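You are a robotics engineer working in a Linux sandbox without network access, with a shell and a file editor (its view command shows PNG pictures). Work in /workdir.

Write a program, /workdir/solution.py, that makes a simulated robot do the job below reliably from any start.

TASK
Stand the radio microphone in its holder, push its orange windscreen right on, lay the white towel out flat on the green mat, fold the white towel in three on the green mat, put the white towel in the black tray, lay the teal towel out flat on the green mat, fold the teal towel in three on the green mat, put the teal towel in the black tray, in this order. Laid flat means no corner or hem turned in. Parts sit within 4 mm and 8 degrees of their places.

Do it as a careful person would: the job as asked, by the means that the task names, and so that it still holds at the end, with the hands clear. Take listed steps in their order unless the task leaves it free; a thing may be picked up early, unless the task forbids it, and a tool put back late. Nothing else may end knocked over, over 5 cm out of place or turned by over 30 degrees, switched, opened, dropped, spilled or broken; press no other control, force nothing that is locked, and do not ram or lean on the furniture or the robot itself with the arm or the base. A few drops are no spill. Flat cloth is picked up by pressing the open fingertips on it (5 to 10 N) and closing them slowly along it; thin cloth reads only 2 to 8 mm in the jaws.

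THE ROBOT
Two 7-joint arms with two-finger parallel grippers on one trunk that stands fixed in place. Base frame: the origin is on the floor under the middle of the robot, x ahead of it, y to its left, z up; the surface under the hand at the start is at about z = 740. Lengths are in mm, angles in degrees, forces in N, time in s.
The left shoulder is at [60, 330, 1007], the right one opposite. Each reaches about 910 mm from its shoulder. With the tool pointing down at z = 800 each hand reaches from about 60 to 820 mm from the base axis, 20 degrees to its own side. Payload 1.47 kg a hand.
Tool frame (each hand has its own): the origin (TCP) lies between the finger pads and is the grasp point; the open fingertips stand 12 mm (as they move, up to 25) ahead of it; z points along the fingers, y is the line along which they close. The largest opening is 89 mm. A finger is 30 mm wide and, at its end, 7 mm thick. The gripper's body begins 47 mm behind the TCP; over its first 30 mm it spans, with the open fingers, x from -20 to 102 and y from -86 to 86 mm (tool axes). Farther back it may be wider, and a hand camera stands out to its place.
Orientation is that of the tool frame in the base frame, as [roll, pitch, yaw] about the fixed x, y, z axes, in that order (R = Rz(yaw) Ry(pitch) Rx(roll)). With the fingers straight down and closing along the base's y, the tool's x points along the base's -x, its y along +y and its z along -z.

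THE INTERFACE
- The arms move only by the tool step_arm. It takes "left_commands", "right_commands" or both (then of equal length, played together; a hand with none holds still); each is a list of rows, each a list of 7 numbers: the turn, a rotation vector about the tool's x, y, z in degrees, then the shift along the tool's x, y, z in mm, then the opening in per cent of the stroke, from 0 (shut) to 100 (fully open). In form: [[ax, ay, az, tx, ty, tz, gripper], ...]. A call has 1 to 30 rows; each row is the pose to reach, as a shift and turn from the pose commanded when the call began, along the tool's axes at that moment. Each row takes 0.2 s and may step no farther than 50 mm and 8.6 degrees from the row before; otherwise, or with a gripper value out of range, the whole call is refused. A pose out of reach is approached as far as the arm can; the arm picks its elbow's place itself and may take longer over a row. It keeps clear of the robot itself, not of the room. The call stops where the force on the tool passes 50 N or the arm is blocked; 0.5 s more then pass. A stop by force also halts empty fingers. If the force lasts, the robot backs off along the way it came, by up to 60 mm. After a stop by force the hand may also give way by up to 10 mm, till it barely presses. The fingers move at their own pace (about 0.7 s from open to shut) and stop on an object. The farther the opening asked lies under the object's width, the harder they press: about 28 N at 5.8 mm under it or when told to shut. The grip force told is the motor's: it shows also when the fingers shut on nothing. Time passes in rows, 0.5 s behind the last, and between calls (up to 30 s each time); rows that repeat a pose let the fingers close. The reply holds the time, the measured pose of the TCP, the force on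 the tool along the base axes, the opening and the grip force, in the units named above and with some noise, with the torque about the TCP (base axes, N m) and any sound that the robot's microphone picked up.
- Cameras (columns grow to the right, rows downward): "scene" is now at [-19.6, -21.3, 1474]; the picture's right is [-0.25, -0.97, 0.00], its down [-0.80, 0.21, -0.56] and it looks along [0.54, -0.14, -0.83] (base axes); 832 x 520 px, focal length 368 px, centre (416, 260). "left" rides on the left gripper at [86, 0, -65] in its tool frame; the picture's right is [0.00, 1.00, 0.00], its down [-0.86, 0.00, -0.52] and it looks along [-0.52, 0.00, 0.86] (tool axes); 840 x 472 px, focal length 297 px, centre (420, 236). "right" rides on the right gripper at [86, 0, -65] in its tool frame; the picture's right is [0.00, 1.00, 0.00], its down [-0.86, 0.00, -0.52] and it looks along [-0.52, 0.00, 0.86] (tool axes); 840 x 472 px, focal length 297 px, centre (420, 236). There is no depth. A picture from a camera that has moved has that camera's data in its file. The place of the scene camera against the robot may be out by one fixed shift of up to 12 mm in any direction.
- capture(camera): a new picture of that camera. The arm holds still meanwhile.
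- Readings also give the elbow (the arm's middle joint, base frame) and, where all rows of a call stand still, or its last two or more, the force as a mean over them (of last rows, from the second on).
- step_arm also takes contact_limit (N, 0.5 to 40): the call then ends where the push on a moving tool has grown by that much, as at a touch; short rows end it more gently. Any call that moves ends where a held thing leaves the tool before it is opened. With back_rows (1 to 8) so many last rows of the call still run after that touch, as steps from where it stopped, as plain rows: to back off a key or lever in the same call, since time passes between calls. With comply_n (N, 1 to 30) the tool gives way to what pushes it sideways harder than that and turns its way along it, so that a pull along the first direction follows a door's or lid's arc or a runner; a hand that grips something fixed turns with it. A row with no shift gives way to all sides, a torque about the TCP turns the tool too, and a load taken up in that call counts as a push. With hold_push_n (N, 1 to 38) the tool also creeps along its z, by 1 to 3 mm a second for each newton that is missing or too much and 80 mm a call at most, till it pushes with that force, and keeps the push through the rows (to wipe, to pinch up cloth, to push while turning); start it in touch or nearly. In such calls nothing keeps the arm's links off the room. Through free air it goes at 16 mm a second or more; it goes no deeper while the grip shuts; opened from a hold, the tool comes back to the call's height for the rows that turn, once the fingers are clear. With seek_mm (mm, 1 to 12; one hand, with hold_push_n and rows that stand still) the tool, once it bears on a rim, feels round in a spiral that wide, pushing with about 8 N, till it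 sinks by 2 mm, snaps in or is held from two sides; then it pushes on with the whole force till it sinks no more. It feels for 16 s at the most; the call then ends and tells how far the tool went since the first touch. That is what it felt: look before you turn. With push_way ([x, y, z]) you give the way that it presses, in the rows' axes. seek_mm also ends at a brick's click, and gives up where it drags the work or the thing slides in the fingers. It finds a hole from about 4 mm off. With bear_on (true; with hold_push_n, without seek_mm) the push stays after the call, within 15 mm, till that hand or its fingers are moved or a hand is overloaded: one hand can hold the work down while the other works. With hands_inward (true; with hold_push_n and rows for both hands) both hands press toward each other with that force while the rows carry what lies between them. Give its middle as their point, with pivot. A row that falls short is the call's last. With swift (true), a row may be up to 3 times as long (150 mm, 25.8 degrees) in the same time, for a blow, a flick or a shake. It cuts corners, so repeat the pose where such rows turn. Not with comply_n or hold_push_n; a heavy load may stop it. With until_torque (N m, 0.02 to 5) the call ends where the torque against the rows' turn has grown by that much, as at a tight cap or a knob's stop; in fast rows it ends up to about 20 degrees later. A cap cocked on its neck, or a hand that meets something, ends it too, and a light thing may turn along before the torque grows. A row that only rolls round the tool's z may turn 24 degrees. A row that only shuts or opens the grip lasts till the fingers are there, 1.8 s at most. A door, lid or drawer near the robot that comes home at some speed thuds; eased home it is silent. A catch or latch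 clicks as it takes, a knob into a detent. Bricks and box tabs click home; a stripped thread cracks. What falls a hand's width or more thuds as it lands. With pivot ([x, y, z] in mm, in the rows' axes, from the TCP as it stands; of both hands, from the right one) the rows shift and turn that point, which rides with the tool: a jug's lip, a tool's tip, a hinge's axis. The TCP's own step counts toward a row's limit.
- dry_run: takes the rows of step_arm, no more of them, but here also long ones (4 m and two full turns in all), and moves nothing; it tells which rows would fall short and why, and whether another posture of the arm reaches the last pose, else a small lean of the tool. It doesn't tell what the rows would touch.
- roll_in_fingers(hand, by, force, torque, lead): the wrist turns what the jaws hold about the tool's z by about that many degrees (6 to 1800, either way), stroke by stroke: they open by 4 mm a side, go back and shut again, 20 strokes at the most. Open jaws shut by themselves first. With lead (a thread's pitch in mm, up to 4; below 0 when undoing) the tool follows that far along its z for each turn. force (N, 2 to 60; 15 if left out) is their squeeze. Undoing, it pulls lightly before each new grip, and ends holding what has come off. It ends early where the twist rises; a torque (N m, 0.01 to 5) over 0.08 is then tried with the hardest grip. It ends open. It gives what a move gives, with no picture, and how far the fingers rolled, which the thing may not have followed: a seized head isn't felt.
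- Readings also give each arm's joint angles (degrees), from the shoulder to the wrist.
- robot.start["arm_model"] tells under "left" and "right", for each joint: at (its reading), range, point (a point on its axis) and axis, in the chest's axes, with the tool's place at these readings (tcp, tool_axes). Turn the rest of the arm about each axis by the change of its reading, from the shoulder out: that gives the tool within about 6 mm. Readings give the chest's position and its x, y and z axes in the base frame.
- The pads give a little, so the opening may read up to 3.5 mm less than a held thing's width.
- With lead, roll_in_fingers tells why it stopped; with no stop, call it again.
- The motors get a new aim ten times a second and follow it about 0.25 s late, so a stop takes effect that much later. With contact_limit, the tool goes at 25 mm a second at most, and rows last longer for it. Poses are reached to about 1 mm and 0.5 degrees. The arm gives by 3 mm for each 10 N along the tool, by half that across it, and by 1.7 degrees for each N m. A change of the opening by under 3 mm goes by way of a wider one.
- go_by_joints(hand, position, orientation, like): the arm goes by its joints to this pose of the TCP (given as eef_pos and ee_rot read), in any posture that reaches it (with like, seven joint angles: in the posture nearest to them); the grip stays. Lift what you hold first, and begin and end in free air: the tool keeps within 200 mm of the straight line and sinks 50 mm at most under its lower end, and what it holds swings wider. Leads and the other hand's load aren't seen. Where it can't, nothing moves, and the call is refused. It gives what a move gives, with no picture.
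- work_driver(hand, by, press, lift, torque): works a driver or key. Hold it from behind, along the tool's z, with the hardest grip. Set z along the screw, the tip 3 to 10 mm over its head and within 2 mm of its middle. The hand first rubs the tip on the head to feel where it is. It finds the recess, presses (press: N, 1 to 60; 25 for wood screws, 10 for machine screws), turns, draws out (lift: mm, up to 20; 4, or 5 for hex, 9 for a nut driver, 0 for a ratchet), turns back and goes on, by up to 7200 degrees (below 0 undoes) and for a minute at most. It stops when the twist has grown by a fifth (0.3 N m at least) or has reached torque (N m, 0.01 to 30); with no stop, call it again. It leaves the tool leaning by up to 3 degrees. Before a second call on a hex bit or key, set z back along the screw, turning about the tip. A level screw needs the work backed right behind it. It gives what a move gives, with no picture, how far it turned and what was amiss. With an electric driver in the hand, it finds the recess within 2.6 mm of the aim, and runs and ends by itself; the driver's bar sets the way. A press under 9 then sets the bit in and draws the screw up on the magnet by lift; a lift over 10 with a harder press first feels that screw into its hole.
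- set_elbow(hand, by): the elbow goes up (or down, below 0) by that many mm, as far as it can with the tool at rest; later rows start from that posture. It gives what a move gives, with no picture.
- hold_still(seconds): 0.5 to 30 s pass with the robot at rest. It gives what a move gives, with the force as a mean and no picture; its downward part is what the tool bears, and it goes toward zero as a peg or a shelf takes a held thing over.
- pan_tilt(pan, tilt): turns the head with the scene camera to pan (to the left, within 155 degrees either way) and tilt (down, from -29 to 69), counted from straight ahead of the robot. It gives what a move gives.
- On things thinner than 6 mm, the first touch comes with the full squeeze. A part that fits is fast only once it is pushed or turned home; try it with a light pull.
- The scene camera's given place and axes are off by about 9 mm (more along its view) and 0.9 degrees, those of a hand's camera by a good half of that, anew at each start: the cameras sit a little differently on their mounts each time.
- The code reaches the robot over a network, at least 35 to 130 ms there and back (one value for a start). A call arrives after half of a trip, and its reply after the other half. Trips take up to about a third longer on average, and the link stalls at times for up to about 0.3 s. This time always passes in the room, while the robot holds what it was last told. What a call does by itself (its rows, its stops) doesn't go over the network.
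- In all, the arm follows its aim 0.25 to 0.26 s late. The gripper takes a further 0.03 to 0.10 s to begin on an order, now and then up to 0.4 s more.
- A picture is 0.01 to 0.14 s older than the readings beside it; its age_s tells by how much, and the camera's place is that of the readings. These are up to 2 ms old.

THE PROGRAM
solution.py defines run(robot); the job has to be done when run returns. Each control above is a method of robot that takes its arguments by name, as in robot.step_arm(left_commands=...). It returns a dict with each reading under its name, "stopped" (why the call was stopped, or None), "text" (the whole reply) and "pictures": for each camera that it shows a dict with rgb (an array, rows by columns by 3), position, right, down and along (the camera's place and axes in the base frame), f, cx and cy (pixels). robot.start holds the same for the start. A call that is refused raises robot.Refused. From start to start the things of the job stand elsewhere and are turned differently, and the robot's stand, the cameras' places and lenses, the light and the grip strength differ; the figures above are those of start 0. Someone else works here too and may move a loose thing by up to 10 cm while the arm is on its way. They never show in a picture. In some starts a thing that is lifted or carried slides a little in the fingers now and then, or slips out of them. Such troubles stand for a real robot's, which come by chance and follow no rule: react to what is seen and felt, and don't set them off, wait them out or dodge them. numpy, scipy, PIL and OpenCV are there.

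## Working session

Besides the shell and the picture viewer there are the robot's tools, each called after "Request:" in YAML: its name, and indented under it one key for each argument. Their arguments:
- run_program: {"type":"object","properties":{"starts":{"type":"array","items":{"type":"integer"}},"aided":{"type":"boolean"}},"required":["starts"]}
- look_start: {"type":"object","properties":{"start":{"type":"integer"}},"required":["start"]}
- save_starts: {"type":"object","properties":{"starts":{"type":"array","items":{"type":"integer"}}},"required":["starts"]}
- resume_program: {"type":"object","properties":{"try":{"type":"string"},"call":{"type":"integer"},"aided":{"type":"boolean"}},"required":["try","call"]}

Start 0 reads:
time: 0.0
left_eef_pos: [409.1, 525.8, 1092.8]
left_ee_rot: [180.0, 0.0, -180.0]
left_force: [-0.1, 0.9, -0.5]
left_torque: [-0.01, -0.03, -0.04]
left_finger_gap: 88.7
left_grip_force: 0.0
left_joint angles: [-74.5, -19.6, 37.2, 111.5, 11.8, 84.5, 139.9]
left_elbow: [75.1, 263.6, 1297.6]
right_eef_pos: [374.8, -271.3, 1092.3]
right_ee_rot: [180.0, 0.0, -180.0]
right_force: [-0.2, 0.2, 0.2]
right_torque: [0.02, -0.04, 0.03]
right_finger_gap: 88.7
right_grip_force: 0.1
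right_joint angles: [73.2, -45.5, -39.5, 122.6, -27.1, 94.9, -139.4]
right_elbow: [40.0, -513.0, 1240.2]
chest position: [0.2, 0.1, 1007.3]
chest axes: [[1.0, 0.0004, 0.0], [-0.0004, 1.0, 0.0], [0.0, 0.0, 1.0]]
head pan, tilt: [-14.5, 55.9]
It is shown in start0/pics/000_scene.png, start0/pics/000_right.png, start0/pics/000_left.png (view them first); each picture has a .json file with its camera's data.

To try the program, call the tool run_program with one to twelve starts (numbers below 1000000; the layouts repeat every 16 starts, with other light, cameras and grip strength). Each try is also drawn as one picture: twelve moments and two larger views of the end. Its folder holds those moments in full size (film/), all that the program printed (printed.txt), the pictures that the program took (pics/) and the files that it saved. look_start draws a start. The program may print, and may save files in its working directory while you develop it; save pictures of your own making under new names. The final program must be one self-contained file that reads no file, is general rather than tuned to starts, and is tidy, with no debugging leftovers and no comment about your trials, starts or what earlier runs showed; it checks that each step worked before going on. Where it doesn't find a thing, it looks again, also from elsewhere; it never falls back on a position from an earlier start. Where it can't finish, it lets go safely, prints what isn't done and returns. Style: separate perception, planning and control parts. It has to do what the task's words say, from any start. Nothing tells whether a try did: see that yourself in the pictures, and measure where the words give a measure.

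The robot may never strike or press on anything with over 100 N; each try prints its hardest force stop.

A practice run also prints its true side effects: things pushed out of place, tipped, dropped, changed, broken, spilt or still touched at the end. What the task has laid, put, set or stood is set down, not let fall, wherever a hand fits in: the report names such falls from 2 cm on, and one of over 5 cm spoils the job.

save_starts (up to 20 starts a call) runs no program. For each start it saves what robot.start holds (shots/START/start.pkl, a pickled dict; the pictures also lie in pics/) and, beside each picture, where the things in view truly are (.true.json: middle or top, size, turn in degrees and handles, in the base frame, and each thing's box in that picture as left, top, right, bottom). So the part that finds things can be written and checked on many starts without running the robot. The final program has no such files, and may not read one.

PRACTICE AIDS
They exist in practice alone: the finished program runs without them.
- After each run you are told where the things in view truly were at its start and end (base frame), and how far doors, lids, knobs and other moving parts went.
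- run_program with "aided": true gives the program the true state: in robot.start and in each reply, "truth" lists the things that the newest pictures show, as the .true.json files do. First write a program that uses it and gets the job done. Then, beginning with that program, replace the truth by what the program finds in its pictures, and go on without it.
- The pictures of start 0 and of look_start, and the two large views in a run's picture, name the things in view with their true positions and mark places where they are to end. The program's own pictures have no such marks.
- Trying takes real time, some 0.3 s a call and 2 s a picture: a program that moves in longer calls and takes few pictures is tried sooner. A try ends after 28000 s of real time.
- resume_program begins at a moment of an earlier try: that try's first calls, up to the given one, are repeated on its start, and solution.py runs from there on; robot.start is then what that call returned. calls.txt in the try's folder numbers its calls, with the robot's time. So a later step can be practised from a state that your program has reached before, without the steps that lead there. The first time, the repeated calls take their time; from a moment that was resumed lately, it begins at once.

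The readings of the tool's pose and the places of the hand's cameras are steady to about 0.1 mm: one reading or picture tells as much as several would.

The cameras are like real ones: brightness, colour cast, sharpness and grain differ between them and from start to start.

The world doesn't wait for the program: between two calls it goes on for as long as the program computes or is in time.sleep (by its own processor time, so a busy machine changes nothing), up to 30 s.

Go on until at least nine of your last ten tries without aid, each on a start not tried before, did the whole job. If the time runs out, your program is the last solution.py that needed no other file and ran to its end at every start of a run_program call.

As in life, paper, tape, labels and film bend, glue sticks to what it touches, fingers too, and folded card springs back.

```bash
cd /workdir; ls -laR . | head -50; nproc; free -g; python3 -c "import sys; print(sys.version)"; pip list 2>/dev/null
```

```text
.:
total 16
drwxr-xr-x  4 agent agent 4096 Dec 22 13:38 .
drwxr-xr-x 22 root  root  4096 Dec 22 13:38 ..
drwxr-xr-x  2 agent agent 4096 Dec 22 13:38 pics
drwxr-xr-x  3 agent agent 4096 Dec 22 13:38 start0

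./pics:
total 8
drwxr-xr-x 2 agent agent 4096 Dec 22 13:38 .
drwxr-xr-x 4 agent agent 4096 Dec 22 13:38 ..

./start0:
total 12
drwxr-xr-x 3 agent agent 4096 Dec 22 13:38 .
drwxr-xr-x 4 agent agent 4096 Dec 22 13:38 ..
drwxr-xr-x 2 agent agent 4096 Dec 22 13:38 pics

./start0/pics:
total 1412
drwxr-xr-x 2 agent agent   4096 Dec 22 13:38 .
drwxr-xr-x 3 agent agent   4096 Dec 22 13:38 ..
-rw-r--r-- 1 agent agent    190 Jan  1  1970 000_left.json
-rw-r--r-- 1 agent agent 406928 Jan  1  1970 000_left.png
-rw-r--r-- 1 agent agent    193 Jan  1  1970 000_right.json
-rw-r--r-- 1 agent agent 484277 Jan  1  1970 000_right.png
-rw-r--r-- 1 agent agent    196 Jan  1  1970 000_scene.json
-rw-r--r-- 1 agent agent 527697 Jan  1  1970 000_scene.png
2
               total        used        free      shared  buff/cache   available
Mem:               3           0           3           0           0           3
Swap:              0           0           0
3.13.15 (main, Aug  5 2026, 12:25:43) [GCC 15.3.0]
```

View /workdir/start0/pics/000_scene.png

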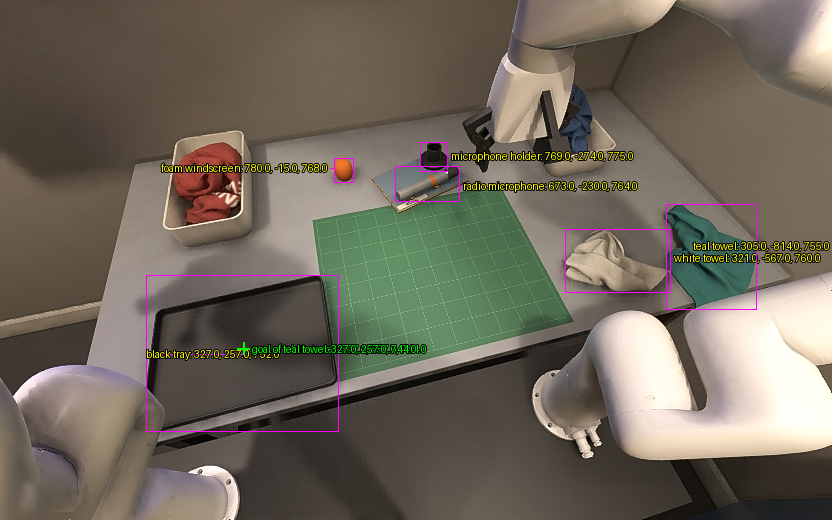

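View /workdir/start0/pics/000_right.png

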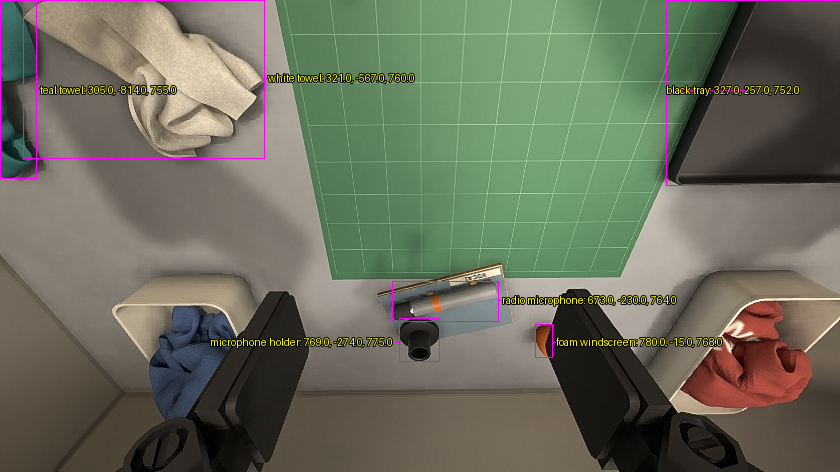

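View /workdir/start0/pics/000_left.png

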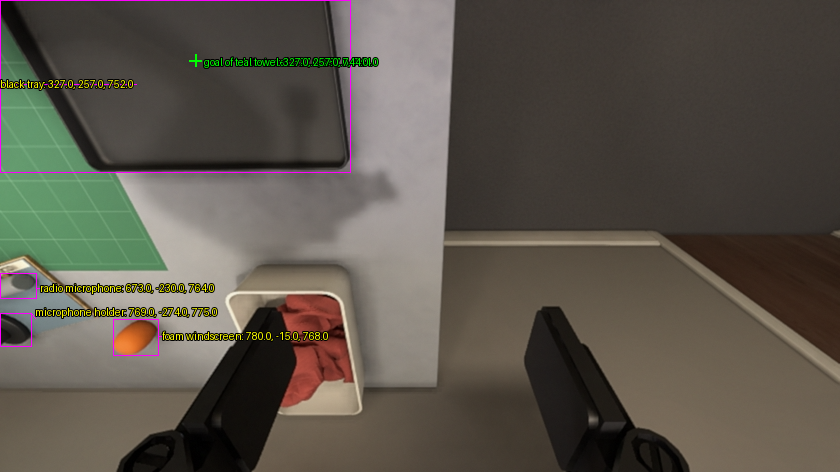

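Request:
save_starts:
  starts: [0,1,2,3,4,5,6,7,8,9,10,11,12,13,14,15]

```text
shots/0: start.pkl, pics/000_scene.true.json, pics/000_right.true.json, pics/000_left.true.json
shots/1: start.pkl, pics/000_scene.true.json, pics/000_right.true.json, pics/000_left.true.json
shots/2: start.pkl, pics/000_scene.true.json, pics/000_right.true.json, pics/000_left.true.json
shots/3: start.pkl, pics/000_scene.true.json, pics/000_right.true.json, pics/000_left.true.json
shots/4: start.pkl, pics/000_scene.true.json, pics/000_right.true.json, pics/000_left.true.json
shots/5: start.pkl, pics/000_scene.true.json, pics/000_right.true.json, pics/000_left.true.json
shots/6: start.pkl, pics/000_scene.true.json, pics/000_right.true.json, pics/000_left.true.json
shots/7: start.pkl, pics/000_scene.true.json, pics/000_right.true.json, pics/000_left.true.json
shots/8: start.pkl, pics/000_scene.true.json, pics/000_right.true.json, pics/000_left.true.json
shots/9: start.pkl, pics/000_scene.true.json, pics/000_right.true.json, pics/000_left.true.json
shots/10: start.pkl, pics/000_scene.true.json, pics/000_right.true.json, pics/000_left.true.json
shots/11: start.pkl, pics/000_scene.true.json, pics/000_right.true.json, pics/000_left.true.json
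shots/12: start.pkl, pics/000_scene.true.json, pics/000_right.true.json, pics/000_left.true.json
shots/13: start.pkl, pics/000_scene.true.json, pics/000_right.true.json, pics/000_left.true.json
shots/14: start.pkl, pics/000_scene.true.json, pics/000_right.true.json, pics/000_left.true.json
shots/15: start.pkl, pics/000_scene.true.json, pics/000_right.true.json, pics/000_left.true.json
```

```bash
cd /workdir; cat start0/pics/*.json; python3 -c "
import numpy, scipy, cv2, PIL; print(numpy.__version__, scipy.__version__, cv2.__version__, PIL.__version__)
import importlib.metadata as m
print([d.metadata['Name'] for d in m.distributions()])"; which gcc g++ cc clang
```

```text
{"position": [323.0, 526.1, 1157.7], "right": [-0.0003, 1.0, 0.0006], "down": [0.8562, -0.0, 0.5166], "along": [0.5166, 0.0007, -0.8562], "f": 297.2, "cx": 420.0, "cy": 236.0, "age_s": 0.02}{"position": [288.5, -272.1, 1157.3], "right": [-0.001, 1.0, 0.0008], "down": [0.8561, 0.0005, 0.5169], "along": [0.5169, 0.0012, -0.8561], "f": 297.2, "cx": 420.0, "cy": 236.0, "age_s": 0.019}{"position": [-19.6, -21.3, 1474.0], "right": [-0.2505, -0.9681, 0.0], "down": [-0.8015, 0.2074, -0.5609], "along": [0.543, -0.1405, -0.8279], "f": 367.7, "cx": 416.0, "cy": 260.0, "age_s": 0.044}2.3.5 1.16.1 4.12.0 12.3.0
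['opencv-python-headless', 'PyOpenGL', 'scipy', 'pillow', 'fsspec', 'numpy', 'absl-py', 'glfw', 'mujoco', 'etils', 'typing_extensions', 'importlib_resources', 'zipp']
which: no gcc in (/usr/local/sbin:/usr/local/bin:/usr/sbin:/usr/bin:/sbin:/bin)
which: no g++ in (/usr/local/sbin:/usr/local/bin:/usr/sbin:/usr/bin:/sbin:/bin)
which: no cc in (/usr/local/sbin:/usr/local/bin:/usr/sbin:/usr/bin:/sbin:/bin)
which: no clang in (/usr/local/sbin:/usr/local/bin:/usr/sbin:/usr/bin:/sbin:/bin)
```

```bash
cd /workdir; ls shots/0/pics; cat shots/0/pics/000_scene.true.json; echo; python3 -c "
import pickle,pprint
s=pickle.load(open('shots/0/start.pkl','rb'))
for k,v in s.items():
    if k=='pictures':
        for c,p in v.items(): print(c,{a:(b if a!='rgb' else b.shape) for a,b in p.items()})
    else: print(k); pprint.pprint(v,width=200)
"
```

```text
000_left.json
000_left.png
000_left.true.json
000_right.json
000_right.png
000_right.true.json
000_scene.json
000_scene.png
000_scene.true.json
{"time_s": 0.0, "things": [{"name": "microphone holder", "centre": [769.0, -274.0, 775.0], "size": [80.0, 80.0, 52.0], "yaw": 33.0, "tilt": 0, "foot_top_z": [749.0, 801.0], "box": [420, 142, 447, 171]}, {"name": "radio microphone", "centre": [673.0, -230.0, 764.0], "size": [30.0, 30.0, 190.0], "yaw": -163.0, "tilt": 90, "foot_top_z": [748.0, 780.0], "box": [395, 166, 459, 201]}, {"name": "foam windscreen", "centre": [780.0, -15.0, 768.0], "size": [51.0, 51.0, 57.0], "yaw": -12.0, "tilt": 0, "foot_top_z": [740.0, 797.0], "box": [334, 158, 353, 182]}, {"name": "white towel", "centre": [321.0, -567.0, 760.0], "corners": [[242.0, -567.0, 759.0], [254.0, -696.0, 749.0], [407.0, -600.0, 767.0], [338.0, -467.0, 766.0]], "top_z": 795.0, "own_corners": [[411.0, -573.0, 754.0], [320.0, -543.0, 742.0],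 [364.0, -501.0, 759.0], [254.0, -696.0, 749.0]], "lies_open": 0.26, "box": [565, 229, 670, 292]}, {"name": "green mat", "top": [425.0, -170.0, 740.0], "size": [520.0, 430.0], "yaw": 90.0}, {"name": "stage tray", "top": [327.0, 257.0, 744.0], "size": [344.0, 244.0], "yaw": -89.0}, {"name": "teal towel", "centre": [305.0, -814.0, 755.0], "corners": [[155.0, -742.0, 727.0], [284.0, -960.0, 743.0], [439.0, -843.0, 747.0], [266.0, -711.0, 743.0]], "top_z": 795.0, "own_corners": [[398.0, -857.0, 743.0], [323.0, -795.0, 742.0], [163.0, -715.0, 715.0], [284.0, -960.0, 743.0]], "lies_open": 0.47, "box": [666, 204, 756, 309]}, {"name": "black tray", "centre": [327.0, 257.0, 752.0], "size": [350.0, 250.0, 25.0], "yaw": -89.0, "tilt": 0, "foot_top_z": [740.0, 765.0], "box": [146, 275, 338, 431]}]}
stopped
None
text
('time: 0.0\n'
 'left_eef_pos: [409.1, 525.8, 1092.8]\n'
 'left_ee_rot: [180.0, 0.0, -180.0]\n'
 'left_force: [-0.1, 0.9, -0.5]\n'
 'left_torque: [-0.01, -0.03, -0.04]\n'
 'left_finger_gap: 88.7\n'
 'left_grip_force: 0.0\n'
 'left_joint angles: [-74.5, -19.6, 37.2, 111.5, 11.8, 84.5, 139.9]\n'
 'left_elbow: [75.1, 263.6, 1297.6]\n'
 'right_eef_pos: [374.8, -271.3, 1092.3]\n'
 'right_ee_rot: [180.0, 0.0, -180.0]\n'
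 'right_force: [-0.2, 0.2, 0.2]\n'
 'right_torque: [0.02, -0.04, 0.03]\n'
 'right_finger_gap: 88.7\n'
 'right_grip_force: 0.1\n'
 'right_joint angles: [73.2, -45.5, -39.5, 122.6, -27.1, 94.9, -139.4]\n'
 'right_elbow: [40.0, -513.0, 1240.2]\n'
 'chest position: [0.2, 0.1, 1007.3]\n'
 'chest axes: [[1.0, 0.0004, 0.0], [-0.0004, 1.0, 0.0], [0.0, 0.0, 1.0]]\n'
 'head pan, tilt: [-14.5, 55.9]')
time
0.0
left_eef_pos
[409.1, 525.8, 1092.8]
left_ee_rot
[180.0, 0.0, -180.0]
left_force
[-0.1, 0.9, -0.5]
left_torque
[-0.01, -0.03, -0.04]
left_finger_gap
88.7
left_grip_force
0.0
left_joint angles
[-74.5, -19.6, 37.2, 111.5, 11.8, 84.5, 139.9]
left_elbow
[75.1, 263.6, 1297.6]
right_eef_pos
[374.8, -271.3, 1092.3]
right_ee_rot
[180.0, 0.0, -180.0]
right_force
[-0.2, 0.2, 0.2]
right_torque
[0.02, -0.04, 0.03]
right_finger_gap
88.7
right_grip_force
0.1
right_joint angles
[73.2, -45.5, -39.5, 122.6, -27.1, 94.9, -139.4]
right_elbow
[40.0, -513.0, 1240.2]
chest position
[0.2, 0.1, 1007.3]
chest axes
[[1.0, 0.0004, 0.0], [-0.0004, 1.0, 0.0], [0.0, 0.0, 1.0]]
head pan, tilt
[-14.5, 55.9]
scene {'position': array([ -19.6,  -21.3, 1474. ]), 'right': array([-0.2505, -0.9681,  0.    ]), 'down': array([-0.8015,  0.2074, -0.5609]), 'along': array([ 0.543 , -0.1405, -0.8279]), 'f': 367.7, 'cx': 416.0, 'cy': 260.0, 'age_s': 0.044, 'rgb': (520, 832, 3)}
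right {'position': array([ 288.5, -272.1, 1157.3]), 'right': array([-1.e-03,  1.e+00,  8.e-04]), 'down': array([8.561e-01, 5.000e-04, 5.169e-01]), 'along': array([ 0.5169,  0.0012, -0.8561]), 'f': 297.2, 'cx': 420.0, 'cy': 236.0, 'age_s': 0.019, 'rgb': (472, 840, 3)}
left {'position': array([ 323. ,  526.1, 1157.7]), 'right': array([-3.e-04,  1.e+00,  6.e-04]), 'down': array([ 0.8562, -0.    ,  0.5166]), 'along': array([ 5.166e-01,  7.000e-04, -8.562e-01]), 'f': 297.2, 'cx': 420.0, 'cy': 236.0, 'age_s': 0.02, 'rgb': (472, 840, 3)}
arm_model
{'left': {'at': [-74.5, -19.64, 37.22, 111.47, 11.76, 84.55, 139.93],
          'axis': [[0.0, 0.0, -1.0], [-0.9636, 0.2673, 0.0], [0.0898, 0.3239, -0.9418], [-0.6151, 0.7618, 0.2033], [-0.7618, -0.6407, 0.0956], [-0.6436, 0.7654, 0.0004], [0.0007, 0.0001, 1.0]],
          'point': [[60.0, 330.0, 0.0], [60.0, 330.0, 0.0], [33.7, 235.1, 276.0], [74.8, 264.5, 290.0], [351.5, 476.5, 332.8], [351.5, 476.5, 332.8], [409.6, 525.4, 235.7]],
          'range': [[-175.0, 175.0], [-116.0, 118.0], [-175.0, 175.0], [-3.0, 181.0], [-175.0, 175.0], [-95.0, 178.0], [-175.0, 175.0]],
          'slides': [False, False, False, False, False, False, False],
          'tcp': [409.5, 525.4, 85.9],
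          'tool_axes': [[-1.0, 0.0001, 0.0007], [0.0001, 1.0, -0.0001], [-0.0007, -0.0001, -1.0]]},
 'right': {'at': [73.2, -45.52, -39.52, 122.62, -27.12, 94.92, -139.37],
           'axis': [[0.0, 0.0, 1.0], [-0.9573, 0.289, 0.0], [-0.2062, -0.683, 0.7007], [-0.6096, 0.6498, 0.454], [0.7559, 0.6491, 0.0858], [-0.6515, 0.7587, -0.0001], [0.0001, 0.0, -1.0]],
           'point': [[60.0, -330.0, 0.0], [60.0, -330.0, 0.0], [-0.4, -530.1, 205.3], [39.8, -512.6, 234.2], [317.2, -321.0, 332.3], [317.2, -321.0, 332.3], [374.8, -271.4, 235.3]],
           'range': [[-175.0, 175.0], [-116.0, 118.0], [-175.0, 175.0], [-3.0, 181.0], [-175.0, 175.0], [-95.0, 178.0], [-175.0, 175.0]],
           'slides': [False, False, False, False, False, False, False],
           'tcp': [374.9, -271.4, 85.5],
           'tool_axes': [[-1.0, -0.0003, -0.0001], [-0.0003, 1.0, 0.0], [0.0001, 0.0, -1.0]]}}
```

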